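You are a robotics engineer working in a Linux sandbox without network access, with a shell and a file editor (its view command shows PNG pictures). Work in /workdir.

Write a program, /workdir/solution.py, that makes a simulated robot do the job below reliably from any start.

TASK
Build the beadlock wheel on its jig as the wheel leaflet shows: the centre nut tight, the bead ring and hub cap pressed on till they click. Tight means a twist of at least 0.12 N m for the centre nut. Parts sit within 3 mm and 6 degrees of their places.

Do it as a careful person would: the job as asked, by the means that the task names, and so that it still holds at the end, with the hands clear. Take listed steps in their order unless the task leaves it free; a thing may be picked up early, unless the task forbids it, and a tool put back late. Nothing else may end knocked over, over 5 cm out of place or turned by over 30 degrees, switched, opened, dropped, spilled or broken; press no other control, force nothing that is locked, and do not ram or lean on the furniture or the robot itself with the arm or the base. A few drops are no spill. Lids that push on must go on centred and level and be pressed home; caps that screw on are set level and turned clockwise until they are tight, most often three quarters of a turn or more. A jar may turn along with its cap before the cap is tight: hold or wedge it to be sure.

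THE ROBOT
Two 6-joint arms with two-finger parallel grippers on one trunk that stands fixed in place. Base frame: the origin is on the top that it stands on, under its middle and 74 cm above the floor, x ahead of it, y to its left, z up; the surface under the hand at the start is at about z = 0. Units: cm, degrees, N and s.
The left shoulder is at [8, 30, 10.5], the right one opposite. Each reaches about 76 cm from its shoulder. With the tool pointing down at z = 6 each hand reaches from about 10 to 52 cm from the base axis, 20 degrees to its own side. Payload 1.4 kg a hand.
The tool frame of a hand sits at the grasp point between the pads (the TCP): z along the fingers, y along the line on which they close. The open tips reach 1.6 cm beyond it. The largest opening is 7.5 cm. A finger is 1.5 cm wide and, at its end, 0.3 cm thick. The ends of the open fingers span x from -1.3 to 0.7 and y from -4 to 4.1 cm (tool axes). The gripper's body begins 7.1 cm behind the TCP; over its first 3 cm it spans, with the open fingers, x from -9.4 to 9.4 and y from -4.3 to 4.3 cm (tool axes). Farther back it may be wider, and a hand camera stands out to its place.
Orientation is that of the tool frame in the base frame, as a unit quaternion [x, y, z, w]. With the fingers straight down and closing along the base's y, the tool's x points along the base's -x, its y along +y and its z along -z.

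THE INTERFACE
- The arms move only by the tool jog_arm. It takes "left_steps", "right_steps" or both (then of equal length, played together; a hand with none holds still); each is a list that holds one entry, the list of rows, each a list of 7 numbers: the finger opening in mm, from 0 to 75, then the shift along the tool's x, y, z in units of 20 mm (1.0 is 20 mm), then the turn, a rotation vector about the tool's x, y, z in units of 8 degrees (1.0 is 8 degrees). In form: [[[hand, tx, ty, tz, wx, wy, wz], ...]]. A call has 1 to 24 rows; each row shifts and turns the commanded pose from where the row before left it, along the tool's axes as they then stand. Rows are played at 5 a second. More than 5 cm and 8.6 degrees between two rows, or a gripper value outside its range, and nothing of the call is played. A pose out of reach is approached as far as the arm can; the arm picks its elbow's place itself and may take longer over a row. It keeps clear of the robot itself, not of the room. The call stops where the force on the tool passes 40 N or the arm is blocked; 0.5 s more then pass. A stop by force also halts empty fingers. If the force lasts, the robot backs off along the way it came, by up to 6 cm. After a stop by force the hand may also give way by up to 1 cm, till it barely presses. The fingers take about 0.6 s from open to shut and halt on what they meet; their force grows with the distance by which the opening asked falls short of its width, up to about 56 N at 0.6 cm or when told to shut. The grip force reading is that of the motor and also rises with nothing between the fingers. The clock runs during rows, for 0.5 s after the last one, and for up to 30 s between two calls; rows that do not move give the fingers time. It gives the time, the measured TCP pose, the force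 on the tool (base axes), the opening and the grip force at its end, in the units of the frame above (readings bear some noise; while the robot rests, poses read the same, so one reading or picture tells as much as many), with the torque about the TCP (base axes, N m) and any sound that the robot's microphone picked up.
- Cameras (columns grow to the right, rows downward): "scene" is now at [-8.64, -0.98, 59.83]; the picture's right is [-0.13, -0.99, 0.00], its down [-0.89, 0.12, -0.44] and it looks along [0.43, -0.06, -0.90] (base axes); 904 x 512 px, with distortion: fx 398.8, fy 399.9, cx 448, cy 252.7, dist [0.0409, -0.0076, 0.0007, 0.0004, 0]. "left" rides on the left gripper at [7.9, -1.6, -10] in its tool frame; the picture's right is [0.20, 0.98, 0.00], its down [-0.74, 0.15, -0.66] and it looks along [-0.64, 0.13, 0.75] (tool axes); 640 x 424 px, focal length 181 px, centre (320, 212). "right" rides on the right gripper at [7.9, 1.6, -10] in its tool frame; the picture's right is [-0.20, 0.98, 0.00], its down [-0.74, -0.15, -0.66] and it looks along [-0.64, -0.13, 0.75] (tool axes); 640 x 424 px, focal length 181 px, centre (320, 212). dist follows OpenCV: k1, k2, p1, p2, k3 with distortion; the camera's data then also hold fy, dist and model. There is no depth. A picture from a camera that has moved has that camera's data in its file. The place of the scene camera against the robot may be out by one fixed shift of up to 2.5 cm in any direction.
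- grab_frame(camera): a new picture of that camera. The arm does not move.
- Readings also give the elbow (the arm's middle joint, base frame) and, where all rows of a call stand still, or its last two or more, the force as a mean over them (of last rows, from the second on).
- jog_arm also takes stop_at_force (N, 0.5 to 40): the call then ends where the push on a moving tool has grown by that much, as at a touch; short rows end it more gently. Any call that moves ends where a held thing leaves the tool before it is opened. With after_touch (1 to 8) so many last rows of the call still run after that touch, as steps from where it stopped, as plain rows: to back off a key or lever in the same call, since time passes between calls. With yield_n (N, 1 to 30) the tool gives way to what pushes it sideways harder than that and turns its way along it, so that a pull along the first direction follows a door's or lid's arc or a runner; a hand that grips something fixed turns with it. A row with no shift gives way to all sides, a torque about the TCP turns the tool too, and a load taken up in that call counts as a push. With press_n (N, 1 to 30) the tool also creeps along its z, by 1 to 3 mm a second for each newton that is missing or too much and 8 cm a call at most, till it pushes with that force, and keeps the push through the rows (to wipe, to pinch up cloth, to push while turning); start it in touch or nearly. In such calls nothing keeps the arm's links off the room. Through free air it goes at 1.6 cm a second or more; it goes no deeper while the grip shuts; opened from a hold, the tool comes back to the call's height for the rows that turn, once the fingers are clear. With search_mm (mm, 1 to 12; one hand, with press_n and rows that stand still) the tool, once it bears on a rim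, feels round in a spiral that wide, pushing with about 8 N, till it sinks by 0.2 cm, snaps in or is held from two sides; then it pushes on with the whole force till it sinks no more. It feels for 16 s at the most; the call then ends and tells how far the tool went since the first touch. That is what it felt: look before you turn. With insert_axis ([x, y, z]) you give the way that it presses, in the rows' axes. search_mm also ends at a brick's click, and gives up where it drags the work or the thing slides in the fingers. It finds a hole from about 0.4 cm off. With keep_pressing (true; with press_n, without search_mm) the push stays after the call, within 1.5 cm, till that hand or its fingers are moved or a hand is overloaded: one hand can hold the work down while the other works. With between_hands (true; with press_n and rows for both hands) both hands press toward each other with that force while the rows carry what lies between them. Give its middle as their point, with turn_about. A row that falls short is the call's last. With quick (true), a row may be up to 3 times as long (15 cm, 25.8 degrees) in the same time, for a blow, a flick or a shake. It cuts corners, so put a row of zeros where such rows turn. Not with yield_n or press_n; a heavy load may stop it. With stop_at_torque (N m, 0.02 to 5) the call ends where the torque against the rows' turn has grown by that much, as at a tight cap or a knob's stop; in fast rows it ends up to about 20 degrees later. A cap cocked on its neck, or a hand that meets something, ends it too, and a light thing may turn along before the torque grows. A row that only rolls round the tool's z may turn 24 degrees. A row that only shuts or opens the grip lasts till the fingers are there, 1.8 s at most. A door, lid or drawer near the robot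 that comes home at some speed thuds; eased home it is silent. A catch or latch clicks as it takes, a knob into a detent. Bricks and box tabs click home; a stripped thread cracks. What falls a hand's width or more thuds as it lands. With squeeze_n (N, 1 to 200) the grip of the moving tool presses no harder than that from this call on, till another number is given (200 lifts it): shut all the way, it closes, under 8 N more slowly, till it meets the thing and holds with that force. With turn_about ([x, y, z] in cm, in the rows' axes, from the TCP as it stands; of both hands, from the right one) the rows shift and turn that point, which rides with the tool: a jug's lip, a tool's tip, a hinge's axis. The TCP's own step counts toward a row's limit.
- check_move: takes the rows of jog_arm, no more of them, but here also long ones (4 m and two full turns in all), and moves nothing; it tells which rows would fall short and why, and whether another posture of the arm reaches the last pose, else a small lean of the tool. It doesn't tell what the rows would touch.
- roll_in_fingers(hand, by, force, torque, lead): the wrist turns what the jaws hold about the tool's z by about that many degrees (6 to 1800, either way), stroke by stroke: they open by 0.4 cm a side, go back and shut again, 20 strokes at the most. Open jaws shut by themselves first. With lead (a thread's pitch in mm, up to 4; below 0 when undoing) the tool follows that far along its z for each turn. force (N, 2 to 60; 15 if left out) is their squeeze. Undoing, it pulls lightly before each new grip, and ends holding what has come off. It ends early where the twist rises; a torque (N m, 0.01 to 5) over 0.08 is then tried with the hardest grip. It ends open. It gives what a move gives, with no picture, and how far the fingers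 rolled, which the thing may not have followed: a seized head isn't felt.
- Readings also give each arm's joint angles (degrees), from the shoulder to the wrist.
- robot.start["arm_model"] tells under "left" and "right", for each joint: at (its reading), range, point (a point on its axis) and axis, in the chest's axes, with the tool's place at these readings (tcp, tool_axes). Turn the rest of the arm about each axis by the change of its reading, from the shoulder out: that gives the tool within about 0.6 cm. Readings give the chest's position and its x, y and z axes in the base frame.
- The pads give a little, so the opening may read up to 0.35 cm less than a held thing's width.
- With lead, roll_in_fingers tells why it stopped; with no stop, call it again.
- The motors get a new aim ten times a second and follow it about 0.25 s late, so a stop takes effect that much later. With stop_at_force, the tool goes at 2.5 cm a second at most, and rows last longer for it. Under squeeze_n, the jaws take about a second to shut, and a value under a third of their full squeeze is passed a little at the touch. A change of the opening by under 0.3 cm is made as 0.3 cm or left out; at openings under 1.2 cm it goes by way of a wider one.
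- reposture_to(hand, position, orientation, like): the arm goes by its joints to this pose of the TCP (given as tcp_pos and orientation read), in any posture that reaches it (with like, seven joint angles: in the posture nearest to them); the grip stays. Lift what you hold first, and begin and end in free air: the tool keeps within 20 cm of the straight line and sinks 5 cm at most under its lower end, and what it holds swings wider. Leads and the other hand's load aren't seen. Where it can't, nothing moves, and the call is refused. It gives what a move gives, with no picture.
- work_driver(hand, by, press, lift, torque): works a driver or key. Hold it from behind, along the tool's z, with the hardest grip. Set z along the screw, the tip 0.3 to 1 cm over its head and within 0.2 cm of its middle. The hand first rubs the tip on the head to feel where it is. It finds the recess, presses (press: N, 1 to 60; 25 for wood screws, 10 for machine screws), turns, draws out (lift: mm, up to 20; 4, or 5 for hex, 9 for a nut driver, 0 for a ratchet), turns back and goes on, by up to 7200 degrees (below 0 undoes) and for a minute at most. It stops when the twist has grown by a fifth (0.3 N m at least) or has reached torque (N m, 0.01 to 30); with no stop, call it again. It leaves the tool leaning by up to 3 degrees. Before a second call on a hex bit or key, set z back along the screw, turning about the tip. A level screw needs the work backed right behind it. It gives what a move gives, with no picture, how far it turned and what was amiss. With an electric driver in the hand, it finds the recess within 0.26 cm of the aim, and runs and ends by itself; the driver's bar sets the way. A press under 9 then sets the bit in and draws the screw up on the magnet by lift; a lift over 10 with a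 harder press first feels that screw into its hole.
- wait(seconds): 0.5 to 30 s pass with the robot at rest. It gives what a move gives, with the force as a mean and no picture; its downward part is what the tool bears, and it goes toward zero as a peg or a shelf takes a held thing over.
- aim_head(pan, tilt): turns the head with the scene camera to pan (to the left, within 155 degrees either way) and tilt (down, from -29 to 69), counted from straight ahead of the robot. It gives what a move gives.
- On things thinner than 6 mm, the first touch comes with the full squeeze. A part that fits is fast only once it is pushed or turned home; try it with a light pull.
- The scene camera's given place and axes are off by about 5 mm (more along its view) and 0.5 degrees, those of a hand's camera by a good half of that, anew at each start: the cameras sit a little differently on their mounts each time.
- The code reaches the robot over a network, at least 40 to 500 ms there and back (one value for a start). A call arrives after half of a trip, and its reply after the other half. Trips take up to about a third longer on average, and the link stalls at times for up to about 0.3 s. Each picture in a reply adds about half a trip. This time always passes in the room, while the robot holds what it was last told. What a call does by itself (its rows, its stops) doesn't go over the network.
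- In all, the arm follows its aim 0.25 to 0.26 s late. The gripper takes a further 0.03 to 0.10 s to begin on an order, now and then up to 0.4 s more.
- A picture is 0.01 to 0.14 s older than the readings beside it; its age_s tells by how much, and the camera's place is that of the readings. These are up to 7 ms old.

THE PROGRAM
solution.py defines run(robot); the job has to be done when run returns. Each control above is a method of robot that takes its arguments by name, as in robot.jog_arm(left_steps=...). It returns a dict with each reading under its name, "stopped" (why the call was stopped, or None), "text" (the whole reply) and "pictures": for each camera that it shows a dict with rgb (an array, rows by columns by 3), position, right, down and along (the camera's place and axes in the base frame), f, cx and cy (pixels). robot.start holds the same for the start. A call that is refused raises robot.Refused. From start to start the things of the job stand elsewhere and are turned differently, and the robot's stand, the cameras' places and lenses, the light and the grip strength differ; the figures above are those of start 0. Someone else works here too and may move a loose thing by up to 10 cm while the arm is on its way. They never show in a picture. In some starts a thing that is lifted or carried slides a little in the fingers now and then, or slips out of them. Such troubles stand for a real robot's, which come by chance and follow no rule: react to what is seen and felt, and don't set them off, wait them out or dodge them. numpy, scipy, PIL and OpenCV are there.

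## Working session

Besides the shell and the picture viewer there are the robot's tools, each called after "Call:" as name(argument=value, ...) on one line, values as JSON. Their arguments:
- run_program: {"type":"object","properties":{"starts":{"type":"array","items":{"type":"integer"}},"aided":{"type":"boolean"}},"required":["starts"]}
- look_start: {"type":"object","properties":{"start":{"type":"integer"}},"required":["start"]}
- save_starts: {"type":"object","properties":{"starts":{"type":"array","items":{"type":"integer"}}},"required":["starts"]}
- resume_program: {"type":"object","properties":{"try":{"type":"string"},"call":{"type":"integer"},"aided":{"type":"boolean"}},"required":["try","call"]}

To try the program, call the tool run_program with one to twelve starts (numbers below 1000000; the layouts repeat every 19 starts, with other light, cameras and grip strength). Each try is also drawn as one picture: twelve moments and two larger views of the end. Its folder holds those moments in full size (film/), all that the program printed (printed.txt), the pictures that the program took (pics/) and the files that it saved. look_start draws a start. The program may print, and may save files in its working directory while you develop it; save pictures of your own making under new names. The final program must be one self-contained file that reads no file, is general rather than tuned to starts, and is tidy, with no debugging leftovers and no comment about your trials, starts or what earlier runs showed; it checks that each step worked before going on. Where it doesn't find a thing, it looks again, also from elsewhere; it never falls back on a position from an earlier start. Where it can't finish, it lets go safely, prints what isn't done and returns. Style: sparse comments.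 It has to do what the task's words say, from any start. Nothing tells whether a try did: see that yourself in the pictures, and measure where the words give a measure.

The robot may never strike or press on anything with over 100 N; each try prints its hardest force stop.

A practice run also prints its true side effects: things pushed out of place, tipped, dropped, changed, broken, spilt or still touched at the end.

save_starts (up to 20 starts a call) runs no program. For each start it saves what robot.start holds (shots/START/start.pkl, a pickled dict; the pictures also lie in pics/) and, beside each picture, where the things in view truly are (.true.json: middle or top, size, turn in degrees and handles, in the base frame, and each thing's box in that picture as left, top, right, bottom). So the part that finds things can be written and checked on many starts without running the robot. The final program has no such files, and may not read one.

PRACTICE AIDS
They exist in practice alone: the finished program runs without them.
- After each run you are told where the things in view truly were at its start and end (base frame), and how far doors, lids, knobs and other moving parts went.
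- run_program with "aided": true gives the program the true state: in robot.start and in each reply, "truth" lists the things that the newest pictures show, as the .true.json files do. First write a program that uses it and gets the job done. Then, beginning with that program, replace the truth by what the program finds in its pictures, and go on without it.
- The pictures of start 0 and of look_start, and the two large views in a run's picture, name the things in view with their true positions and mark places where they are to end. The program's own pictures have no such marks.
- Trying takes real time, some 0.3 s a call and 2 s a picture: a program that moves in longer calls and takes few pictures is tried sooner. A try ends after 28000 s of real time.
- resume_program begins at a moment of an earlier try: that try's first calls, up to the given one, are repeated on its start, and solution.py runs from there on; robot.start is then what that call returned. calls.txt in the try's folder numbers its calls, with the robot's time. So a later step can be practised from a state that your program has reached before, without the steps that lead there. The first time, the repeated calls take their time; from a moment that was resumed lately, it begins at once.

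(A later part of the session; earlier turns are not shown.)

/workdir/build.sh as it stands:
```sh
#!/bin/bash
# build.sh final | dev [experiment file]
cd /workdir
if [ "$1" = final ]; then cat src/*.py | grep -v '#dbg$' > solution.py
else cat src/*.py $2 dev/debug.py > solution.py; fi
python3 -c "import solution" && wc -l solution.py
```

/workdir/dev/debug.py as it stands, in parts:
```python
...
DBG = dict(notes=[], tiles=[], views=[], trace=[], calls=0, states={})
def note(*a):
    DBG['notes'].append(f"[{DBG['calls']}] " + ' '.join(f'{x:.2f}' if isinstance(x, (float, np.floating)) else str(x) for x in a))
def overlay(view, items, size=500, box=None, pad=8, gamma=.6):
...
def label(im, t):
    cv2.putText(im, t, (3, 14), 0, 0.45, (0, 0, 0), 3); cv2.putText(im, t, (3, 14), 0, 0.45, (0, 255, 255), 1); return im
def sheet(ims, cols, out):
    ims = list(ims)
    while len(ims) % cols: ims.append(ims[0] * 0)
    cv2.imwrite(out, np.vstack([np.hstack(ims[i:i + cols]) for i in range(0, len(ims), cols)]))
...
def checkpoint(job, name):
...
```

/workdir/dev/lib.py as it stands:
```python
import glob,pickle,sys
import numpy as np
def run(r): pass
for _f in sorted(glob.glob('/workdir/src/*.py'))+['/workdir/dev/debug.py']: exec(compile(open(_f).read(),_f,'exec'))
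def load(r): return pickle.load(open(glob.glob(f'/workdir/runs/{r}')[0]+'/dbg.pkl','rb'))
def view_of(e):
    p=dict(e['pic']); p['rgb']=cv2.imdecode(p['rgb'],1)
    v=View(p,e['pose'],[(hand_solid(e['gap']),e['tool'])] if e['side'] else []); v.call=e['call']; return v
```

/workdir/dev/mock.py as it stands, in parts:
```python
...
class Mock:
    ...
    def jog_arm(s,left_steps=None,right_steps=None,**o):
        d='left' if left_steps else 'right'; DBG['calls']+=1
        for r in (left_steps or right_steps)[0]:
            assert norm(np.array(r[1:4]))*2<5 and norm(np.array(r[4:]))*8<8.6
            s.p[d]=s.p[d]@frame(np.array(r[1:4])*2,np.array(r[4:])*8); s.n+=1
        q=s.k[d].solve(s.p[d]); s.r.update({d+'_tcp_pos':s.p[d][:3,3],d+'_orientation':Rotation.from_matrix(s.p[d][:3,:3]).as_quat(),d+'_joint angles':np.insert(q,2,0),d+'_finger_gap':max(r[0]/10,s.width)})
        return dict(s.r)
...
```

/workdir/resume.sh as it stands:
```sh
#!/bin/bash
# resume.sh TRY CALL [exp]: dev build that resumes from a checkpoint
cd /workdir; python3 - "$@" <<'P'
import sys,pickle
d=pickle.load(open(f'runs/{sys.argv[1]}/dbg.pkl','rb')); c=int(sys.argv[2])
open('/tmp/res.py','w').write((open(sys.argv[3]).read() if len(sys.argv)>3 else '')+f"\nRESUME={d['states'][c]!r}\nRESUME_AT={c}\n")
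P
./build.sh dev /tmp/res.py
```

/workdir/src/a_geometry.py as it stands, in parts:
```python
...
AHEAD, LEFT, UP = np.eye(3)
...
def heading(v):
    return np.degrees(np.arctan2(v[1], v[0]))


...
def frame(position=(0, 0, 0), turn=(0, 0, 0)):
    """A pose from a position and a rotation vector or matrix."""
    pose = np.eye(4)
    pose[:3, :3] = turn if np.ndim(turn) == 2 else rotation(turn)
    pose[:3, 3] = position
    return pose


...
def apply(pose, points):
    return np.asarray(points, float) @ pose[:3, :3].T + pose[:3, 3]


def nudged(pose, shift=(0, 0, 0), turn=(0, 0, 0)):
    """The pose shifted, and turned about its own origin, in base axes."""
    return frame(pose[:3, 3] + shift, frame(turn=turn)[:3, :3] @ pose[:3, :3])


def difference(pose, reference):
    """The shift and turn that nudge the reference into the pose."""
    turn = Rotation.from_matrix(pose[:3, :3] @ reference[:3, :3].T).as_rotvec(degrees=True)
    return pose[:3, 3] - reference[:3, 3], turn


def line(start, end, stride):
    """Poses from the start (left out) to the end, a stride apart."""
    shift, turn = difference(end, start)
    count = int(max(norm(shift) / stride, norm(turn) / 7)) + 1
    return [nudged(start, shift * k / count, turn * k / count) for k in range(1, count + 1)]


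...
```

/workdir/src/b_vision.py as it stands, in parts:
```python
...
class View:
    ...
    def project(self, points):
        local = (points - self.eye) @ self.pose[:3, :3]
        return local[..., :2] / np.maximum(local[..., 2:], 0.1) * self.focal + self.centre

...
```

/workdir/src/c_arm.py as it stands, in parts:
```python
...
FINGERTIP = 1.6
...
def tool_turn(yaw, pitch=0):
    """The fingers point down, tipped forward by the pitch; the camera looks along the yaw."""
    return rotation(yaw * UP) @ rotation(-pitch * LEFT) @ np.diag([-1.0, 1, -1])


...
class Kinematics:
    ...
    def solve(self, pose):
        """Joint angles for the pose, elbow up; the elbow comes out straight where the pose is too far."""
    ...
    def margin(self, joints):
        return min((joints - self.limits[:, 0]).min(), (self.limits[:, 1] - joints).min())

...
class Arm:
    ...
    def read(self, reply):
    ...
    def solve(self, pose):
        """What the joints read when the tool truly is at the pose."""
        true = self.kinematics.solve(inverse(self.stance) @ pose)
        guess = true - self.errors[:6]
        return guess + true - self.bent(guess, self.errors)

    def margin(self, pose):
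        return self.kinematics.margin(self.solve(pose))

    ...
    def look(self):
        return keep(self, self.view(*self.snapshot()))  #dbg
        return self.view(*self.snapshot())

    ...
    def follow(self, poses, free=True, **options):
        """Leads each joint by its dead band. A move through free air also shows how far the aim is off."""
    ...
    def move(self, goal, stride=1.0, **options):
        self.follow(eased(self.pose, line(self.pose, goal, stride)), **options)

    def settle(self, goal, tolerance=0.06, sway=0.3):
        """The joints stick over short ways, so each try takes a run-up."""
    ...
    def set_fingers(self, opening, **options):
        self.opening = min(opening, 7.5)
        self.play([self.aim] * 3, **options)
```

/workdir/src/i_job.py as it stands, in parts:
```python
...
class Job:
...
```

View /workdir/v/a.png

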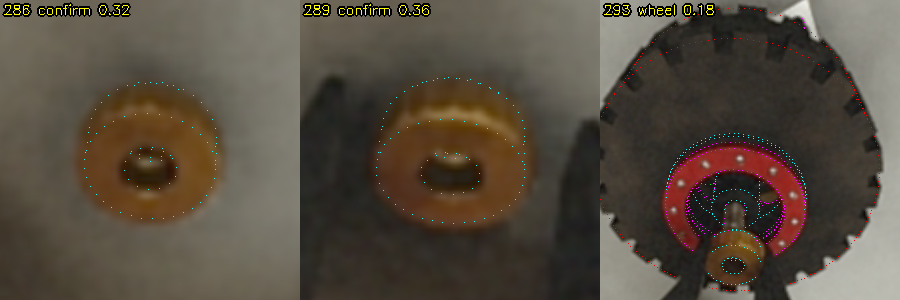

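```bash
cd /workdir && cat > exp/e6.py <<'P'

def truth(arm, *names):
    arm.look(); note([(t['name'], t['centre'], t['yaw'], t['tilt'], t['foot_top_z']) for t in DBG['truth'] if t['name'] in names])
def roll(arm, angle, step=24, **o):
    n = int(np.ceil(abs(angle) / step))
    r = arm.robot.jog_arm(**{arm.side + '_steps': [[[arm.opening * 10., 0, 0, 0, 0, 0, angle / n / 8]] * n]}, **o)
    before = arm.joints[5]; arm.read(r)
    arm.aim = arm.kinematics.solve(arm.kinematics.pose(arm.aim) @ frame(turn=angle * UP))
    note('roll', angle, arm.joints[5] - before, arm.aim - arm.joints, arm.pose[:3, 3], arm.force, arm.torque, arm.gap, r['stopped'])
    return r['stopped']
def build(self):
    room, bench, h = self.room, self.bench, self.handling
    arm = room.arms[0]
    goal = nudged(arm.pose, -0.766 * UP)
    for z in (0.5, 0.3, 0.1, -0.2):
        arm.follow(line(arm.pose, nudged(goal, z * UP), 0.2), free=False)
        note('down', z, *(np.array(difference(arm.pose, goal)) * [[10], [1]]), arm.force, arm.torque)
    truth(arm, 'centre nut')
    arm.set_fingers(3.2); arm.load = None
    truth(arm, 'centre nut')
    yaw = heading(bench.jig.place - arm.base)
    pose = frame(bench.jig.place + (7.65 + FINGERTIP) * UP, tool_turn(yaw))
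    arm.move(nudged(pose, 1.5 * UP)); arm.settle(nudged(pose, 1.2 * UP)); arm.move(pose, 0.4)
    checkpoint(self, 'ready to roll')
    roll(arm, -100)
    for k in range(9):
        arm.set_fingers(0, squeeze_n=20)
        stop = roll(arm, 100, 12, stop_at_torque=0.1) or roll(arm, 100, 12, stop_at_torque=0.1)
        truth(arm, 'centre nut', 'rear rim half', 'front rim half')
        if stop: break
        arm.set_fingers(2.9)
        roll(arm, -200)
    checkpoint(self, 'stopped')
    note(arm.reply['text'][:600])
    for k in range(8):
        if arm.kinematics.margin(arm.joints) < 3: break
        roll(arm, 2)
    truth(arm, 'centre nut', 'rear rim half', 'front rim half')
    arm.set_fingers(2.9)
    truth(arm, 'centre nut', 'rear rim half', 'front rim half')
Job.build = build
P
./resume.sh 021_start0 302 exp/e6.py
```

```text
1370 solution.py
```

Call:
resume_program(try="021_start0", call=302, aided=true)

```text
start 0: the program ran to its end; ended at 848 s after 77 calls; force stops 0; side effects: none; picture: runs/022_start0/film.png
truly, at the start (base frame, cm): rear rim half middle [32.8, 15.9, 3.3], turned -74.0 degrees; brass weight middle [32.5, -8.9, 1.1], turned 11.0 degrees; brass weight middle [34.1, -4.5, 1.1], turned -111.0 degrees; brass weight middle [18.6, 0.1, 1.1], turned -89.0 degrees; brass weight middle [34.2, -25.6, 1.1], turned -179.0 degrees; inner ring middle [9.7, 6.4, 1.3], turned -72.0 degrees; crawler tyre middle [45.9, 16.9, 2.0], turned -179.0 degrees; front rim half middle [39.4, 2.5, 1.0], turned -169.0 degrees; bead ring middle [48.2, 4.0, 0.5], turned 155.0 degrees; centre nut middle [12.5, -11.5, 0.5], turned -163.0 degrees; hub cap middle [41.9, -5.8, 0.6], turned -73.0 degrees; thumb nut middle [42.2, 36.9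, 0.6], turned -90.0 degrees; thumb nut middle [42.2, 41.9, 0.6], turned -90.0 degrees; scrap tray middle [30.2, 37.9, 1.1], turned -90.0 degrees; gearbox cover middle [41.7, 52.4, 1.7], turned -90.0 degrees; gearbox leaflet middle [63.1, 53.4, 13.3], turned -90.0 degrees
truly, at the end (base frame, cm): rear rim half middle [29.2, 3.9, 5.5], turned -96.0 degrees; brass weight middle [28.2, 5.1, 4.0], turned -169.0 degrees; brass weight middle [30.1, 2.7, 4.0], turned -84.0 degrees; inner ring middle [29.2, 3.9, 3.8], turned -92.0 degrees; crawler tyre middle [29.3, 3.9, 4.5], turned 160.0 degrees; front rim half middle [29.2, 3.9, 6.1], turned -86.0 degrees; bead ring middle [29.2, 3.9, 7.0], turned 95.0 degrees; centre nut middle [29.2, 3.9, 7.7], turned -147.0 degrees; hub cap middle [41.9, -5.8, 0.6], turned -73.0 degrees; wheel leaflet middle [63.1, 2.9, 13.3], turned -90.0 degrees; scrap tray middle [30.2, 37.9, 1.1], turned -90.0 degrees; thumb nut middle [42.2, 36.9, 0.6], turned -90.0 degrees; thumb nut middle [42.2, 41.9, 0.6], turned -90.0 degrees
calls 379 pics 13 cpu 1
```

```bash
cd /workdir; cat runs/022_start0/notes.txt | cut -c1-330 | head -90
```

```text
[303] down 0.50 [-0.1   0.17  7.39] [0.03 0.02 0.01] [ 0.4 -0.4  2.7] [-0.08 -0.05 -0.06]
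[304] down 0.30 [-0.12  0.19  7.33] [0.03 0.03 0.01] [-0.6  0.9  3.6] [-0.07 -0.02  0.02]
[305] down 0.10 [-0.39  0.29  6.95] [-0.01  0.07 -0.01] [ 0.6 -1.1  6.2] [-0.05  0.01 -0.01]
[306] down -0.20 [-0.39  0.45  6.95] [-0.18 -0.08  0.  ] [-0.1 -0.2  4.8] [0.05 0.02 0.  ]
[307] [('centre nut', [29.2, 3.9, 8.3], -129.0, 0, [7.8, 8.8])]
[309] [('centre nut', [29.2, 3.9, 8.3], -129.0, 0, [7.8, 8.8])]
[310]   settle [ 0.15 -1.4   4.49] [-0.24 -0.21  0.19]
[311]   settle [-0.32 -0.54 -0.24] [-0.08  0.04 -0.07]
[312]   settle [-0.11  0.07  0.91] [ 0.1   0.03 -0.03]
[313] ===== ready to roll
[314] roll -100 91.90 [-0.44 -0.51  1.08 -1.21  0.19  0.14] [28.43  3.52  8.92] [ 0.4 -0.7  0.8] [ 0.    0.01 -0.02] 3.17 None
[316] roll 100 -91.91 [-0.09 -0.11  0.47  0.14  0.69 -0.58] [28.59  3.44  8.89] [ 0.1 -0.4  1.7] [ 0.05 -0.09  0.01] 1.98 None
[317] roll 100 -93.27 [-0.34 -0.07  0.65 -0.04  1.35 -0.39] [28.38  3.49  8.89] [-0.2 -0.8  1.3] [-0.01 -0.01  0.06] 1.98 None
[318] [('rear rim half', [29.3, 3.9, 5.6], -94.0, 1, [2.2, 8.9]), ('front rim half', [29.3, 4.0, 6.2], -92.0, 1, [5.1, 7.2]), ('centre nut', [29.3, 4.0, 8.3], 31.0, 1, [7.8, 8.8])]
[320] roll -200 185.19 [-0.5  -0.33  0.65 -0.45  0.11 -0.07] [28.53  3.42  8.83] [ 1.  -1.8  1.4] [ 0.05  0.02 -0.07] 2.90 None
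[322] roll 100 -91.82 [-0.12 -0.19  0.39  0.14  0.6  -0.5 ] [28.59  3.49  8.82] [-0.1 -2.5 -0.2] [ 0.04 -0.05  0.03] 2.15 None
[323] roll 100 -92.98 [-0.54 -0.55  1.06 -0.34  1.05 -0.62] [28.39  3.44  8.81] [ 0.1 -2.7  0. ] [-0.03 -0.04  0.04] 2.15 None
[324] [('rear rim half', [29.3, 3.9, 5.6], -95.0, 1, [2.2, 8.9]), ('front rim half', [29.3, 4.0, 6.1], -92.0, 1, [5.1, 7.2]), ('centre nut', [29.3, 3.9, 8.2], -168.0, 1, [7.7, 8.8])]
[326] roll -200 185.10 [-0.36 -0.3   0.58 -0.5   0.31  0.09] [28.52  3.49  8.83] [ 1.7 -1.9  0. ] [0.04 0.01 0.  ] 2.94 None
[328] roll 100 -92.09 [-0.04 -0.19  0.41 -0.04  0.62 -0.56] [28.6   3.57  8.84] [-0.2  0.6  0.1] [-0.01 -0.08  0.06] 1.98 None
[329] roll 100 -93.31 [-0.36 -0.65  1.17 -0.46  1.14 -0.34] [28.47  3.49  8.8 ] [-1.4  0.3 -0.5] [-0.07 -0.01  0.  ] 1.98 None
[330] [('rear rim half', [29.3, 3.9, 5.6], -96.0, 1, [2.2, 8.9]), ('front rim half', [29.3, 3.9, 6.2], -90.0, 1, [5.1, 7.2]), ('centre nut', [29.3, 3.9, 8.2], -14.0, 1, [7.6, 8.7])]
[332] roll -200 185.40 [-0.37 -0.22  0.45 -0.44  0.11 -0.15] [28.56  3.55  8.81] [ 1.3 -0.8  0.6] [0.   0.06 0.01] 2.90 None
[334] roll 100 -91.79 [-0.28 -0.19  0.41  0.15  0.34 -0.86] [28.59  3.47  8.82] [-0.7 -1.4  0.2] [ 0.06 -0.07  0.05] 2.11 None
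[335] roll 100 -93.39 [-0.37 -0.47  0.98 -0.25  1.23 -0.57] [28.46  3.5   8.81] [-0.4 -1.4  1.1] [-0.01 -0.03  0.05] 2.11 None
[336] [('rear rim half', [29.3, 3.9, 5.6], -96.0, 1, [2.2, 9.0]), ('front rim half', [29.3, 4.0, 6.2], -90.0, 2, [5.1, 7.2]), ('centre nut', [29.3, 3.9, 8.1], 147.0, 1, [7.6, 8.6])]
[338] roll -200 185.20 [-0.53 -0.3   0.58 -0.51  0.02  0.03] [28.53  3.5   8.81] [-0.5  1.4 -1. ] [ 0.02  0.01 -0.03] 2.90 None
[340] roll 100 -91.66 [-0.18 -0.04  0.25  0.29  0.62 -0.82] [28.59  3.48  8.84] [-0.7 -1.3  0.9] [ 0.08 -0.06  0.04] 1.98 None
[341] roll 100 -93.34 [-0.56 -0.07  0.51  0.13  1.31 -0.58] [28.34  3.47  8.83] [ 0.2 -1.8  0.4] [-0.01 -0.01  0.05] 1.98 None
[342] [('rear rim half', [29.2, 3.9, 5.5], -96.0, 1, [2.2, 8.9]), ('front rim half', [29.3, 4.0, 6.1], -89.0, 1, [5.1, 7.2]), ('centre nut', [29.3, 4.0, 8.0], -57.0, 1, [7.5, 8.5])]
[344] roll -200 184.87 [-0.48 -0.49  1.18 -1.11  0.11  0.02] [28.57  3.49  8.98] [ 0.7 -0.8 -0.4] [ 0.02  0.01 -0.07] 2.87 None
[346] roll 100 -91.91 [-0.48 -0.29  0.57 -0.11  0.34 -0.83] [28.51  3.44  8.84] [-1.4  0.3  0. ] [-0.03  0.02  0.02] 2.11 None
[347] roll 100 -93.33 [-0.67 -0.55  1.12 -0.49  1.03 -0.6 ] [28.38  3.46  8.84] [ 0.4 -2.9  1.5] [ 0.   -0.01  0.05] 2.11 None
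[348] [('rear rim half', [29.2, 3.9, 5.5], -96.0, 1, [2.2, 8.9]), ('front rim half', [29.3, 3.9, 6.1], -88.0, 1, [5.1, 7.2]), ('centre nut', [29.3, 3.9, 7.9], 105.0, 1, [7.4, 8.5])]
[350] roll -200 184.99 [-0.48 -0.72  1.25 -1.24  0.12  0.07] [28.56  3.52  8.88] [-0.6  0.3  0. ] [-0.02 -0.02 -0.02] 2.90 None
[352] roll 100 -91.52 [-0.35 -0.12  0.38  0.29  0.5  -1.05] [28.59  3.4   8.84] [-0.6 -0.1  0.1] [ 0.02 -0.02  0.02] 2.05 None
[353] roll 100 -93.80 [-0.52 -0.38  0.81 -0.41  1.26 -0.36] [28.36  3.57  8.79] [-1.7 -0.5 -0.3] [ 0.03 -0.05  0.04] 1.98 None
[354] [('rear rim half', [29.2, 3.9, 5.5], -96.0, 1, [2.2, 8.9]), ('front rim half', [29.2, 4.0, 6.1], -88.0, 1, [5.1, 7.2]), ('centre nut', [29.2, 4.0, 7.9], -103.0, 1, [7.4, 8.4])]
[356] roll -200 185.02 [-0.62 -0.51  1.03 -0.97  0.02  0.04] [28.54  3.49  8.89] [ 0.5 -0.5  0.3] [-0.06 -0.01  0.  ] 2.87 None
[358] roll 100 -92.01 [-0.29  0.08  0.12  0.32  0.72 -0.66] [28.55  3.49  8.86] [-0.1 -0.1  0.4] [-0.02  0.03  0.04] 2.11 None
[359] roll 100 -93.29 [-0.51 -0.49  1.1  -0.52  1.43 -0.49] [28.38  3.49  8.84] [-1.3 -0.8  1. ] [0.03 0.02 0.03] 2.11 None
[360] [('rear rim half', [29.2, 3.9, 5.5], -96.0, 1, [2.2, 8.9]), ('front rim half', [29.3, 3.9, 6.1], -87.0, 1, [5.1, 7.2]), ('centre nut', [29.2, 3.9, 7.8], 59.0, 1, [7.3, 8.3])]
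[362] roll -200 185.10 [-0.68 -0.32  0.73 -0.78 -0.01 -0.1 ] [28.5   3.51  8.86] [-0.6  0.6 -0.8] [-0.02 -0.08 -0.03] 2.90 None
[364] roll 100 -91.79 [-0.47 -0.1   0.41  0.21  0.7  -1.01] [28.51  3.35  8.87] [ 1.4 -2.3  1.6] [0.01 0.   0.03] 1.98 None
[365] roll 100 -93.52 [-0.73 -0.69  1.33 -0.81  1.11 -0.61] [28.36  3.49  8.85] [-0.6 -1.   2. ] [0.01 0.01 0.04] 1.98 None
[366] [('rear rim half', [29.2, 3.9, 5.5], -96.0, 1, [2.2, 8.9]), ('front rim half', [29.2, 3.9, 6.1], -86.0, 1, [5.1, 7.2]), ('centre nut', [29.2, 3.9, 7.7], -147.0, 1, [7.2, 8.2])]
[368] roll -200 185.21 [-0.67 -0.18  0.35 -0.45  0.01 -0.33] [28.5   3.53  8.78] [ 0.6 -0.4 -0.2] [0.   0.01 0.  ] 2.87 None
[368] ===== stopped
[368] t: 837.4
left_tcp_pos: [29.17, 3.65, 8.96]
left_orientation: [-0.414, 0.91, -0.008, -0.005]
left_wrist_force: [0.6, -0.4, -0.2]
left_ft_torque: [0.0, 0.01, 0.0]
left_finger_gap: 2.87
left_grip_force: 0.0
left_joint angles: [41.0, 16.5, 0.0, 93.9, 69.1, 89.1, 89.9]
left_elbow: [13.2, 23.8, 35.81]
right_tcp_pos: [25.57, -29.36, 20.43]
right_orientation: [0.026, 0.988, 0.004, 0.151]
right_wrist_force: [0.2, 0.2, 0.4]
right_ft_torque: [0.02, -0.01, -0.02]
right_finger_gap: 7.46
right_grip_force: 0.0
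right_joint angles: [1.3, -19.6, 0.0, 101.7, 80.5, 90.5, 4.2]
right_elbow: [-0.81, -30.21, 35.4]
le
[369] roll 2 -1.61 [-0.57  0.04  0.3  -0.57  0.11 -0.73] [28.52  3.59  8.89] [-2.1  0.9 -0.7] [ 0.01 -0.05  0.04] 2.87 None
[370] roll 2 -2.13 [-0.58  0.3   0.25 -0.47  0.1  -0.59] [28.53  3.58  9.01] [-0.9 -1.1 -0.1] [-0.02 -0.01 -0.01] 2.87 None
[371] roll 2 -2.18 [-0.54  0.32  0.04 -0.31  0.1  -0.4 ] [28.51  3.62  8.94] [-0.5 -0.7 -1.1] [ 0.   -0.01 -0.02] 2.87 None
[372] roll 2 -1.61 [-0.5   0.23  0.05 -0.24  0.09 -0.77] [28.57  3.59  8.9 ] [-0.7  0.5  0.2] [ 0.   -0.01  0.02] 2.87 None
[373] roll 2 -2.18 [-0.55  0.29  0.13 -0.33  0.07 -0.56] [28.57  3.61  8.97] [-0.9  1.2 -0.3] [ 0.   -0.03  0.03] 2.87 None
[374] roll 2 -1.74 [-0.47  0.6  -0.16 -0.13  0.09 -0.78] [28.57  3.65  9.02] [-1.   0.   0.1] [0.02 0.   0.06] 2.87 None
[375] roll 2 -2.17 [-0.5   0.47 -0.05 -0.08  0.11 -0.56] [28.63  3.63  8.99] [ 0.6  0.7 -0.3] [0.01 0.   0.04] 2.87 None
[376] roll 2 -1.50 [-0.59  0.37  0.21 -0.48 -0.11 -1.  ] [28.66  3.69  9.04] [-0.8  0.9  0. ] [0.02 0.   0.01] 2.87 None
[377] [('rear rim half', [29.2, 3.9, 5.5], -96.0, 0, [2.2, 8.8]), ('front rim half', [29.2, 3.9, 6.1], -86.0, 0, [5.1, 7.1]), ('centre nut', [29.2, 3.9, 7.7], -147.0, 0, [7.2, 8.2])]
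[379] [('rear rim half', [29.2, 3.9, 5.5], -96.0, 0, [2.2, 8.8]), ('front rim half', [29.2, 3.9, 6.1], -86.0, 0, [5.1, 7.1]), ('centre nut', [29.2, 3.9, 7.7], -147.0, 0, [7.2, 8.2])]
```

```bash
cd /workdir
python3 - <<'P'
s=open('exp/e6.py').read()
a=s.index("    goal = nudged(arm.pose, -0.766")
open('exp/e7.py','w').write(s[:a]+'''    yaw = heading(bench.jig.place - arm.base)
    at = lambda t, z=7.4: frame(bench.jig.place + (z + FINGERTIP) * UP, tool_turn(yaw + t))
    def log(*a): note(*a, heading(arm.pose[:, 1]) - 90 - yaw, (arm.pose[:3, 3] - at(0)[:3, 3]) * 10, arm.aim - arm.joints, arm.force, arm.torque, arm.gap, arm.reply['left_grip_force'])
    names = 'centre nut', 'rear rim half', 'front rim half'
    arm.move(at(100, 7.6), 0.4)
    try:
        for k in range(3):
            arm.set_fingers(0, squeeze_n=12)
            for t in (100, 50, 0, -50):
                arm.follow([at(u) for u in np.linspace(t, t - 50, 9)[1:]], free=False, stop_at_torque=0.1); log('turn')
            truth(arm, *names)
            arm.set_fingers(2.9)
            arm.follow([at(u, 7.6) for u in np.linspace(-100, 100, 31)]); log('back')
    except Failure as e: log(e)
    truth(arm, *names)
    arm.set_fingers(2.9)
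    arm.follow([at(u, 7.6) for u in np.linspace(heading(arm.pose[:, 1]) - 90 - yaw, 60, 25)]); log('back')
    checkpoint(self, 'snug')
    t = 60
    for sq in (12, 25, 40, 60):
        arm.set_fingers(0, squeeze_n=sq); log('grip', sq)
        for k in range(6):
            t -= 3
            arm.follow([at(t)], free=False); log('  more', t)
        truth(arm, *names)
    arm.set_fingers(2.9)
    truth(arm, *names)
Job.build = build
''')
P
./resume.sh 022_start0 368 exp/e7.py
```

```text
1370 solution.py
```

Call:
resume_program(try="022_start0", call=368, aided=true)

```text
start 0: the program ran to its end; ended at 926 s after 53 calls; force stops 0; side effects: none; picture: runs/023_start0/film.png
truly, at the start (base frame, cm): rear rim half middle [32.8, 15.9, 3.3], turned -74.0 degrees; brass weight middle [32.5, -8.9, 1.1], turned 11.0 degrees; brass weight middle [34.1, -4.5, 1.1], turned -111.0 degrees; brass weight middle [18.6, 0.1, 1.1], turned -89.0 degrees; brass weight middle [34.2, -25.6, 1.1], turned -179.0 degrees; inner ring middle [9.7, 6.4, 1.3], turned -72.0 degrees; crawler tyre middle [45.9, 16.9, 2.0], turned -179.0 degrees; front rim half middle [39.4, 2.5, 1.0], turned -169.0 degrees; bead ring middle [48.2, 4.0, 0.5], turned 155.0 degrees; centre nut middle [12.5, -11.5, 0.5], turned -163.0 degrees; hub cap middle [41.9, -5.8, 0.6], turned -73.0 degrees; thumb nut middle [42.2, 36.9, 0.6], turned -90.0 degrees; thumb nut middle [42.2, 41.9, 0.6], turned -90.0 degrees; scrap tray middle [30.2, 37.9, 1.1], turned -90.0 degrees; gearbox cover middle [41.7, 52.4, 1.7], turned -90.0 degrees; gearbox leaflet middle [63.1, 53.4, 13.3], turned -90.0 degrees
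truly, at the end (base frame, cm): rear rim half middle [29.2, 3.9, 5.5], turned -88.0 degrees; brass weight middle [28.2, 2.7, 4.0], turned 22.0 degrees; brass weight middle [30.2, 5.0, 4.0], turned -139.0 degrees; inner ring middle [29.3, 3.9, 3.8], turned -85.0 degrees; crawler tyre middle [29.3, 3.9, 4.5], turned 167.0 degrees; front rim half middle [29.2, 3.9, 6.1], turned -79.0 degrees; bead ring middle [29.2, 3.8, 7.1], turned 59.0 degrees; centre nut middle [29.2, 3.9, 7.6], turned -144.0 degrees; hub cap middle [41.9, -5.8, 0.6], turned -73.0 degrees; wheel leaflet middle [63.1, 2.9, 13.3], turned -90.0 degrees; scrap tray middle [30.2, 37.9, 1.1], turned -90.0 degrees
calls 421 pics 7 cpu 1
```

```bash
cd /workdir; cat runs/023_start0/notes.txt | cut -c1-300 | head -90
```

```text
[371] turn 50.35 [-1.44  0.17  1.5 ] [-0.21  0.35  0.54 -0.72  0.32 -0.71] [1.  0.8 0.5] [0.03 0.   0.03] 2.15 7.80
[372] turn 0.40 [-1.25  0.64  0.96] [-0.27 -0.03  0.94 -1.03  0.08 -0.82] [-1.2  1.1  0.8] [-0.08 -0.03  0.01] 2.01 12.30
[373] turn -49.60 [-0.21  0.76  0.85] [-0.17 -0.39  1.24 -1.23 -0.33 -0.71] [0.1 0.  2. ] [ 0.05 -0.04 -0.02] 2.01 12.00
[374] turn -99.82 [0.46 0.2  0.57] [-0.19 -0.25  1.   -0.8  -0.42 -0.52] [0.5 0.  1.2] [-0.01  0.06  0.03] 2.01 12.20
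[375] [('rear rim half', [29.2, 3.9, 5.5], -96.0, 0, [2.2, 8.8]), ('front rim half', [29.2, 3.9, 6.1], -86.0, 0, [5.1, 7.1]), ('centre nut', [29.2, 3.9, 7.6], 31.0, 0, [7.1, 8.1])]
[378] back 99.90 [-1.71 -1.94  1.19] [-0.81 -0.45  0.95 -0.75 -0.11 -0.2 ] [ 1.9 -0.8  0.2] [ 0.01  0.02 -0.02] 2.90 0.10
[380] turn 50.29 [-1.12  0.32  0.58] [-0.36  0.11  0.55 -0.67  0.39 -0.76] [-0.5  0.7  0.4] [0.   0.01 0.02] 2.15 7.20
[381] turn 0.58 [-0.67  0.92  0.44] [-0.23 -0.11  0.83 -0.85  0.39 -0.92] [-0.5 -1.1  0.2] [0.04 0.   0.  ] 2.15 7.40
[382] turn -49.48 [-0.04 -0.64  0.45] [-0.33 -0.52  1.29 -0.94  0.37 -0.96] [ 0.5 -1.8  1.9] [0.03 0.01 0.02] 1.98 11.60
[383] EXTRA jog_arm {'stopped in row 5 (left hand)': 'the torque grew by the amount asked; the commanded pose is now the measured one'}
[383] STOP stopped in row 5 (left hand): the torque grew by the amount asked; the commanded pose is now the measured one [28.31  3.48  9.01] [ 0.2  0.7 -0.2]
[383] the left arm was stopped (stopped in row 5 (left hand): the torque grew by the amount asked; the commanded pose is now the measured one) -74.99 [-0.29  0.36  0.05] [0. 0. 0. 0. 0. 0.] [ 0.2  0.7 -0.2] [0.04 0.03 0.01] 2.01 11.20
[384] [('rear rim half', [29.2, 3.9, 5.5], -95.0, 0, [2.2, 8.8]), ('front rim half', [29.2, 3.9, 6.1], -85.0, 0, [5.1, 7.1]), ('centre nut', [29.2, 3.9, 7.6], -122.0, 0, [7.1, 8.1])]
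[387] back 60.18 [4.37 1.24 0.74] [-0.33 -0.48  0.94 -0.22 -0.45  0.05] [ 0.2 -1.3 -0.7] [ 0.01 -0.04 -0.02] 2.90 0.00
[387] ===== snug
[388] grip 12 60.62 [ 3.84  1.2  -0.43] [-0.26 -0.25  0.33  0.27 -0.14 -0.31] [-0.1 -1.6 -0.5] [ 0.   -0.02 -0.02] 1.98 13.80
[389]   more 57 58.18 [ 3.15  0.65 -0.65] [ 0.23  0.01  0.42  0.31 -0.57 -1.16] [ 1.4  0.2 -0.3] [-0.03 -0.05  0.09] 1.98 13.80
[390]   more 54 55.59 [ 3.11  0.39 -0.76] [ 0.28  0.03  0.36  0.36 -0.46 -1.51] [0.8 1.7 0. ] [0.04 0.   0.07] 1.98 14.20
[391]   more 51 52.79 [ 3.51  0.16 -0.65] [ 0.4   0.01  0.39  0.41 -0.27 -1.59] [ 1.2  0.1 -0.2] [0.04 0.02 0.1 ] 1.98 14.20
[392]   more 48 49.58 [ 3.8  -0.06 -0.55] [ 0.35 -0.01  0.47  0.45 -0.01 -1.44] [ 0.7 -1.5 -0.8] [0.03 0.01 0.12] 1.98 15.00
[393]   more 45 46.83 [ 3.73 -0.04 -0.74] [ 0.36  0.25  0.09  0.81 -0.03 -1.68] [ 0.9 -0.9 -0.1] [ 0.07 -0.02  0.12] 2.01 16.10
[394]   more 42 43.50 [ 4.02 -0.22 -0.62] [ 0.31  0.19  0.23  0.79 -0.13 -1.41] [ 0.5 -0.7  1.7] [-0.05  0.    0.13] 2.05 11.70
[395] [('rear rim half', [29.2, 3.9, 5.5], -97.0, 0, [2.2, 8.8]), ('front rim half', [29.2, 3.9, 6.1], -86.0, 0, [5.1, 7.1]), ('centre nut', [29.2, 3.9, 7.6], -130.0, 0, [7.1, 8.1])]
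[396] grip 25 43.50 [ 4.04 -0.27 -0.59] [ 0.32  0.16  0.27  0.76 -0.06 -1.4 ] [ 0.4  0.6 -0.1] [0.02 0.01 0.1 ] 2.01 21.00
[397]   more 39 40.65 [ 4.26 -0.23 -0.6 ] [ 0.35  0.27  0.14  0.91 -0.13 -1.52] [0.9 0.5 0.1] [0.   0.02 0.11] 2.05 21.50
[398]   more 36 37.56 [ 4.65 -0.77 -0.4 ] [ 0.25 -0.16  0.79  0.42 -0.33 -1.52] [-0.3 -0.6  0. ] [ 0.   -0.03  0.12] 2.05 22.10
[399]   more 33 34.78 [ 4.85 -0.89 -0.42] [ 0.37 -0.15  0.4   0.86 -0.49 -1.63] [ 0.5 -0.1 -0.5] [0.07 0.01 0.09] 2.05 22.60
[400]   more 30 30.72 [ 6.04 -1.85 -0.27] [ 0.28  0.18  0.43  1.29 -0.58 -0.66] [ 1.6 -0.2 -0.1] [0.06 0.   0.07] 1.88 21.20
[401]   more 27 27.82 [ 6.58 -2.77 -0.37] [ 0.23 -0.07  0.79  1.17 -0.64 -0.81] [ 1.  -0.2  1.7] [0.02 0.06 0.03] 1.82 20.60
[402]   more 24 25.98 [ 6.61 -2.75 -0.38] [ 0.38 -0.07  0.81  1.39 -0.55 -1.83] [0.6 0.3 0.5] [ 0.03 -0.01  0.16] 1.82 20.90
[403] [('rear rim half', [29.2, 3.9, 5.5], -97.0, 1, [2.2, 8.9]), ('front rim half', [29.1, 3.9, 6.1], -87.0, 1, [5.1, 7.2]), ('centre nut', [29.2, 3.9, 7.6], -132.0, 1, [7.1, 8.1])]
[404] grip 40 25.76 [ 6.46 -2.73 -0.49] [ 0.38 -0.09  0.8   1.38 -0.47 -1.61] [0.7 0.6 0. ] [0.01 0.   0.17] 1.78 32.20
[405]   more 21 23.34 [ 6.49 -3.28 -0.42] [ 0.39  0.13  0.5   1.45 -0.49 -2.18] [ 0.5 -0.4  1.1] [0.07 0.02 0.28] 1.78 31.60
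[406] EXTRA jog_arm {'heard': 'pop'}
[406]   more 18 20.25 [ 6.68 -3.53 -0.29] [ 0.43  0.18  0.48  1.56 -0.37 -2.06] [ 1.6  0.6 -0.3] [0.06 0.   0.16] 1.75 30.60
[407]   more 15 17.61 [ 6.91 -4.11 -0.09] [ 0.42  0.31  0.37  1.8  -0.07 -2.43] [ 2.  -1.3  1.7] [0.08 0.03 0.24] 1.75 29.50
[408]   more 12 14.62 [ 6.85 -4.2  -0.1 ] [ 0.44  0.2   0.52  1.68  0.06 -2.41] [ 0.6 -0.5  0.3] [0.01 0.01 0.26] 1.72 28.70
[409]   more 9 11.93 [ 6.99 -4.59 -0.08] [ 0.5   0.25  0.47  1.83  0.15 -2.68] [ 1.6 -0.6  1.4] [0.07 0.03 0.24] 1.72 32.90
[410]   more 6 8.91 [ 6.6  -4.77 -0.15] [ 0.48  0.32  0.37  1.92  0.24 -2.67] [-0.1 -0.7  1.5] [-0.03  0.03  0.26] 1.72 32.60
[411] [('rear rim half', [29.2, 4.0, 5.5], -98.0, 1, [2.2, 8.9]), ('front rim half', [29.2, 3.9, 6.1], -88.0, 1, [5.1, 7.2]), ('centre nut', [29.2, 4.0, 7.6], -141.0, 1, [7.1, 8.2])]
[412] grip 60 8.26 [ 6.28 -4.93 -0.03] [ 0.35  0.16  0.62  1.67  0.14 -2.15] [ 0.9 -1.1  2.1] [-0.02 -0.03  0.23] 1.68 56.50
[413]   more 3 5.93 [ 5.99 -4.78 -0.03] [ 0.47  0.19  1.06  1.67  0.35 -2.7 ] [ 0.5 -0.6  3.7] [-0.06 -0.01  0.29] 1.68 55.80
[414]   more 0 2.59 [ 5.54 -5.37 -0.05] [ 0.23  0.39  0.83  1.97  0.04 -2.6 ] [-0.6 -0.1  1.5] [0.02 0.01 0.3 ] 1.68 56.10
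[415]   more -3 -0.09 [ 5.39 -5.52  0.09] [ 0.33  0.25  0.53  1.78  0.31 -2.82] [-0.8  0.6  0.6] [-0.03 -0.05  0.3 ] 1.68 55.70
[416]   more -6 -2.83 [ 4.98 -5.76  0.04] [ 0.31  0.2   1.08  1.73  0.33 -3.11] [ 0.4 -1.3  2.3] [-0.04  0.04  0.36] 1.68 55.70
[417]   more -9 -5.14 [ 4.5  -5.94  0.1 ] [ 0.33  0.2   1.19  1.62  0.35 -3.78] [ 1.1 -1.7  3.2] [-0.04 -0.02  0.45] 1.68 56.30
[418]   more -12 -8.39 [ 4.26 -6.27  0.05] [ 0.28  0.21  1.31  1.56  0.44 -3.57] [-0.8 -1.3  1.8] [-0.05 -0.02  0.44] 1.68 56.10
[419] [('rear rim half', [29.2, 4.0, 5.6], -100.0, 2, [2.1, 9.0]), ('front rim half', [29.1, 4.0, 6.2], -91.0, 2, [5.0, 7.3]), ('centre nut', [29.1, 4.1, 7.7], -156.0, 2, [7.1, 8.2])]
[421] [('rear rim half', [29.2, 3.9, 5.5], -88.0, 0, [2.2, 8.8]), ('front rim half', [29.2, 3.9, 6.1], -79.0, 0, [5.1, 7.1]), ('centre nut', [29.2, 3.9, 7.6], -144.0, 0, [7.1, 8.1])]
```

```bash
cd /workdir && cat > dev/crops.py <<'P'
from lib import *
d=load(sys.argv[1]); calls=list(map(int,sys.argv[3:])); h=float(sys.argv[2]); ims=[]
for e in d['views']:
    if e['call'] in calls or not calls:
        v=view_of(e); c=v.project(apply(e['tool'],[(0,0,1.5)]))[0] if e['side'] else v.size/2
        ims.append(label(overlay(v,[],400,(*c,h)),str(e['call'])))
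sheet(ims,min(len(ims),4),'/workdir/v/a.png')
P
python3 dev/crops.py 023_start0 60 375 384 395 403 411 419 421
```

```text
(no output)
```

View /workdir/v/a.png

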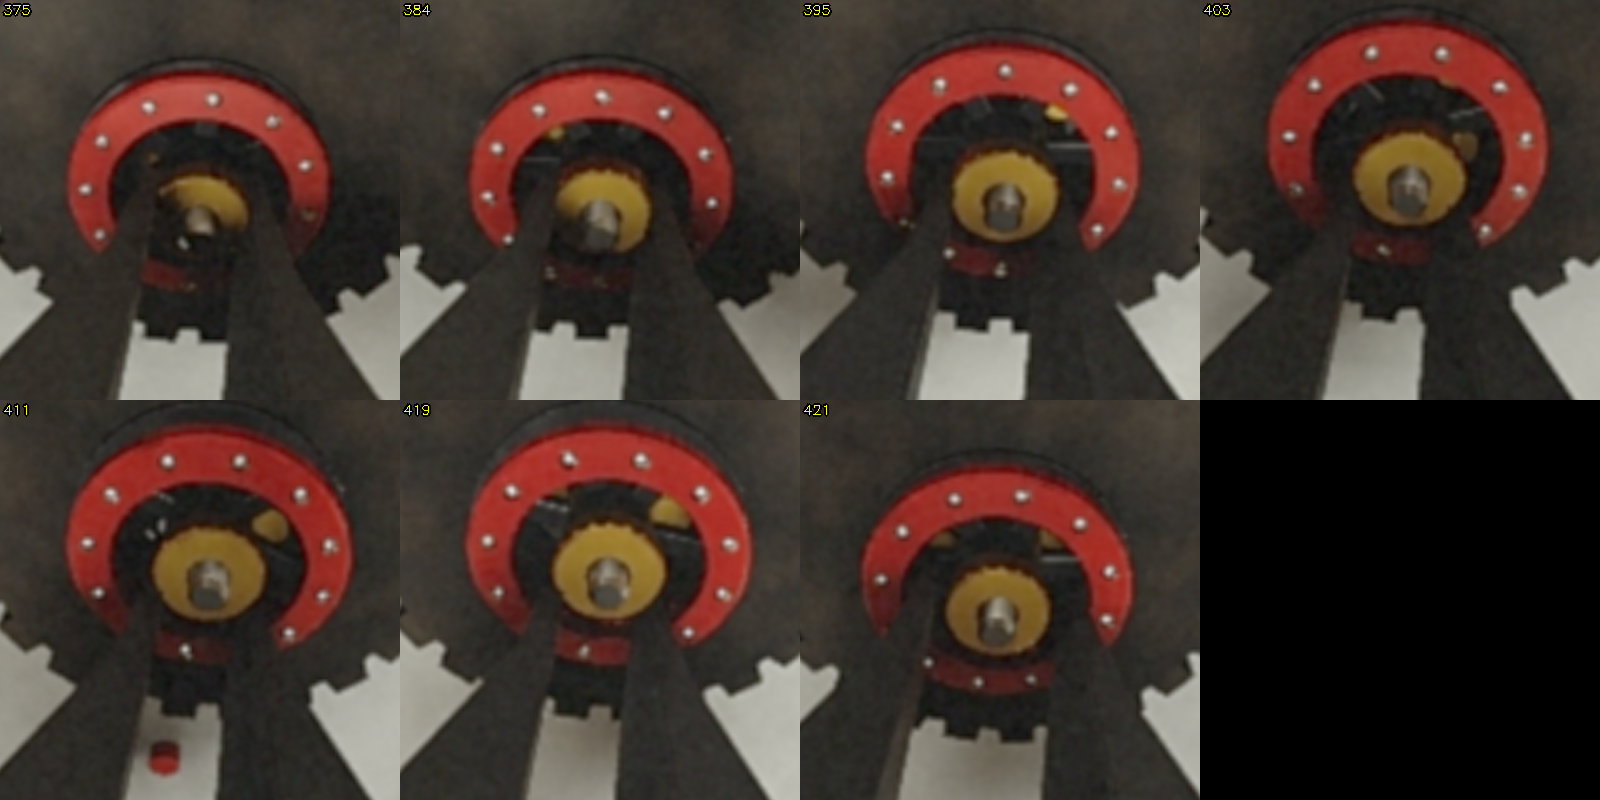

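```bash
cd /workdir && python3 - <<'P'
import sys; sys.path.insert(0,'/workdir/dev')
from lib import *
d=load('022_start0')
for t in d['trace']:
    if t[0] in (309,310,311,312,313,368): print(t[0],t[2],'aim-j',t[3]-t[4],'bias',t[5],t[6],t[7])
d=load('023_start0')
for t in d['trace']:
    if t[0]<390: print(t[0],t[2],'j',t[4],'aim-j',t[3]-t[4],'bias',t[5],t[6])
P
```

```text
310 6 aim-j [-0.12  0.01  0.62 -0.31 -0.17 -0.42] bias [-0.09 -0.27  0.51 -0.5  -0.03  0.08] [ 0.4 -1.1  1. ] [-0.01  0.05  0.  ]
311 7 aim-j [-0.38 -0.01  0.91 -0.7  -0.08 -0.27] bias [-0.18 -0.25  0.69 -0.53 -0.01 -0.07] [-1.  -0.6  0.5] [0.02 0.02 0.04]
312 7 aim-j [-0.38 -0.07  1.22 -1.05  0.13 -0.28] bias [-0.21 -0.25  0.68 -0.49 -0.01 -0.07] [0.9 0.4 0.1] [ 0.05  0.02 -0.01]
313 7 aim-j [-0.41 -0.1   1.35 -1.16  0.13 -0.37] bias [-0.23 -0.25  0.82 -0.65 -0.03 -0.07] [0.5 0.  0.8] [ 0.02 -0.02  0.01]
369 5 j [41.71 15.6  94.13 69.22 89.08 90.61] aim-j [-0.3  -0.24  0.38 -0.29  0.03 -0.02] bias [-0.23 -0.25  0.96 -0.78 -0.03 -0.07] [ 1.3 -0.6 -0.1]
370 3 j [41.76 15.6  94.01 69.23 89.02 90.8 ] aim-j [-0.35 -0.23  0.5  -0.3   0.09 -0.21] bias [-0.33 -0.12  0.8  -0.66 -0.03 -0.14] [ 0.4  0.2 -0.5]
371 9 j [43.71 23.36 83.67 72.1  88.79 42.98] aim-j [-0.21  0.35  0.54 -0.72  0.32 -0.71] bias [-0.33 -0.12  0.8  -0.66 -0.03 -0.14] [1.  0.8 0.5]
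372 9 j [48.89 26.94 78.53 73.91 89.14 -1.79] aim-j [-0.27 -0.03  0.94 -1.03  0.08 -0.82] bias [-0.33 -0.12  0.8  -0.66 -0.03 -0.14] [-1.2  1.1  0.8]
373 9 j [ 53.88  23.41  83.51  72.1   89.12 -46.8 ] aim-j [-0.17 -0.39  1.24 -1.23 -0.33 -0.71] bias [-0.33 -0.12  0.8  -0.66 -0.03 -0.14] [0.1 0.  2. ]
374 9 j [ 56.    15.48  94.28  68.9   89.2  -94.91] aim-j [-0.19 -0.25  1.   -0.8  -0.42 -0.52] bias [-0.33 -0.12  0.8  -0.66 -0.03 -0.14] [0.5 0.  1.2]
376 3 j [ 56.    15.49  94.29  68.9   89.2  -94.9 ] aim-j [-0.2  -0.26  0.99 -0.79 -0.42 -0.53] bias [-0.33 -0.12  0.8  -0.66 -0.03 -0.14] [ 0.4 -0.1 -0.4]
378 34 j [41.63 15.9  93.89 69.3  88.89 90.77] aim-j [-0.81 -0.45  0.95 -0.75 -0.11 -0.2 ] bias [-0.33 -0.12  0.8  -0.66 -0.03 -0.14] [ 1.9 -0.8  0.2]
379 3 j [41.38 15.88 93.99 69.3  88.72 90.91] aim-j [-0.56 -0.43  0.85 -0.76  0.06 -0.34] bias [-0.5  -0.16  0.75 -0.58  0.05 -0.27] [-0.5  0.4  0. ]
380 9 j [43.69 23.57 83.6  72.13 88.91 42.9 ] aim-j [-0.36  0.11  0.55 -0.67  0.39 -0.76] bias [-0.5  -0.16  0.75 -0.58  0.05 -0.27] [-0.5  0.7  0.4]
381 9 j [48.69 26.98 78.59 73.81 88.91 -1.82] aim-j [-0.23 -0.11  0.83 -0.85  0.39 -0.92] bias [-0.5  -0.16  0.75 -0.58  0.05 -0.27] [-0.5 -1.1  0.2]
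382 9 j [ 53.88  23.51  83.41  71.89  88.91 -46.69] aim-j [-0.33 -0.52  1.29 -0.94  0.37 -0.96] bias [-0.5  -0.16  0.75 -0.58  0.05 -0.27] [ 0.5 -1.8  1.9]
385 3 j [ 55.37  19.49  89.01  70.1   88.69 -70.48] aim-j [-0.01  0.01 -0.02  0.09 -0.06 -0.22] bias [-0.5  -0.16  0.75 -0.58  0.05 -0.27] [ 0.3  0.1 -0.3]
387 26 j [42.37 22.3  85.19 71.08 89.72 51.79] aim-j [-0.33 -0.48  0.94 -0.22 -0.45  0.05] bias [-0.5  -0.16  0.75 -0.58  0.05 -0.27] [ 0.2 -1.3 -0.7]
388 3 j [42.3  22.07 85.8  70.59 89.42 52.16] aim-j [-0.26 -0.25  0.33  0.27 -0.14 -0.31] bias [-0.35 -0.19  0.72 -0.28 -0.29 -0.21] [-0.1 -1.6 -0.5]
389 2 j [42.71 22.72 85.01 71.08 89.11 49.81] aim-j [ 0.23  0.01  0.42  0.31 -0.57 -1.16] bias [-0.35 -0.19  0.72 -0.28 -0.29 -0.21] [ 1.4  0.2 -0.3]
```

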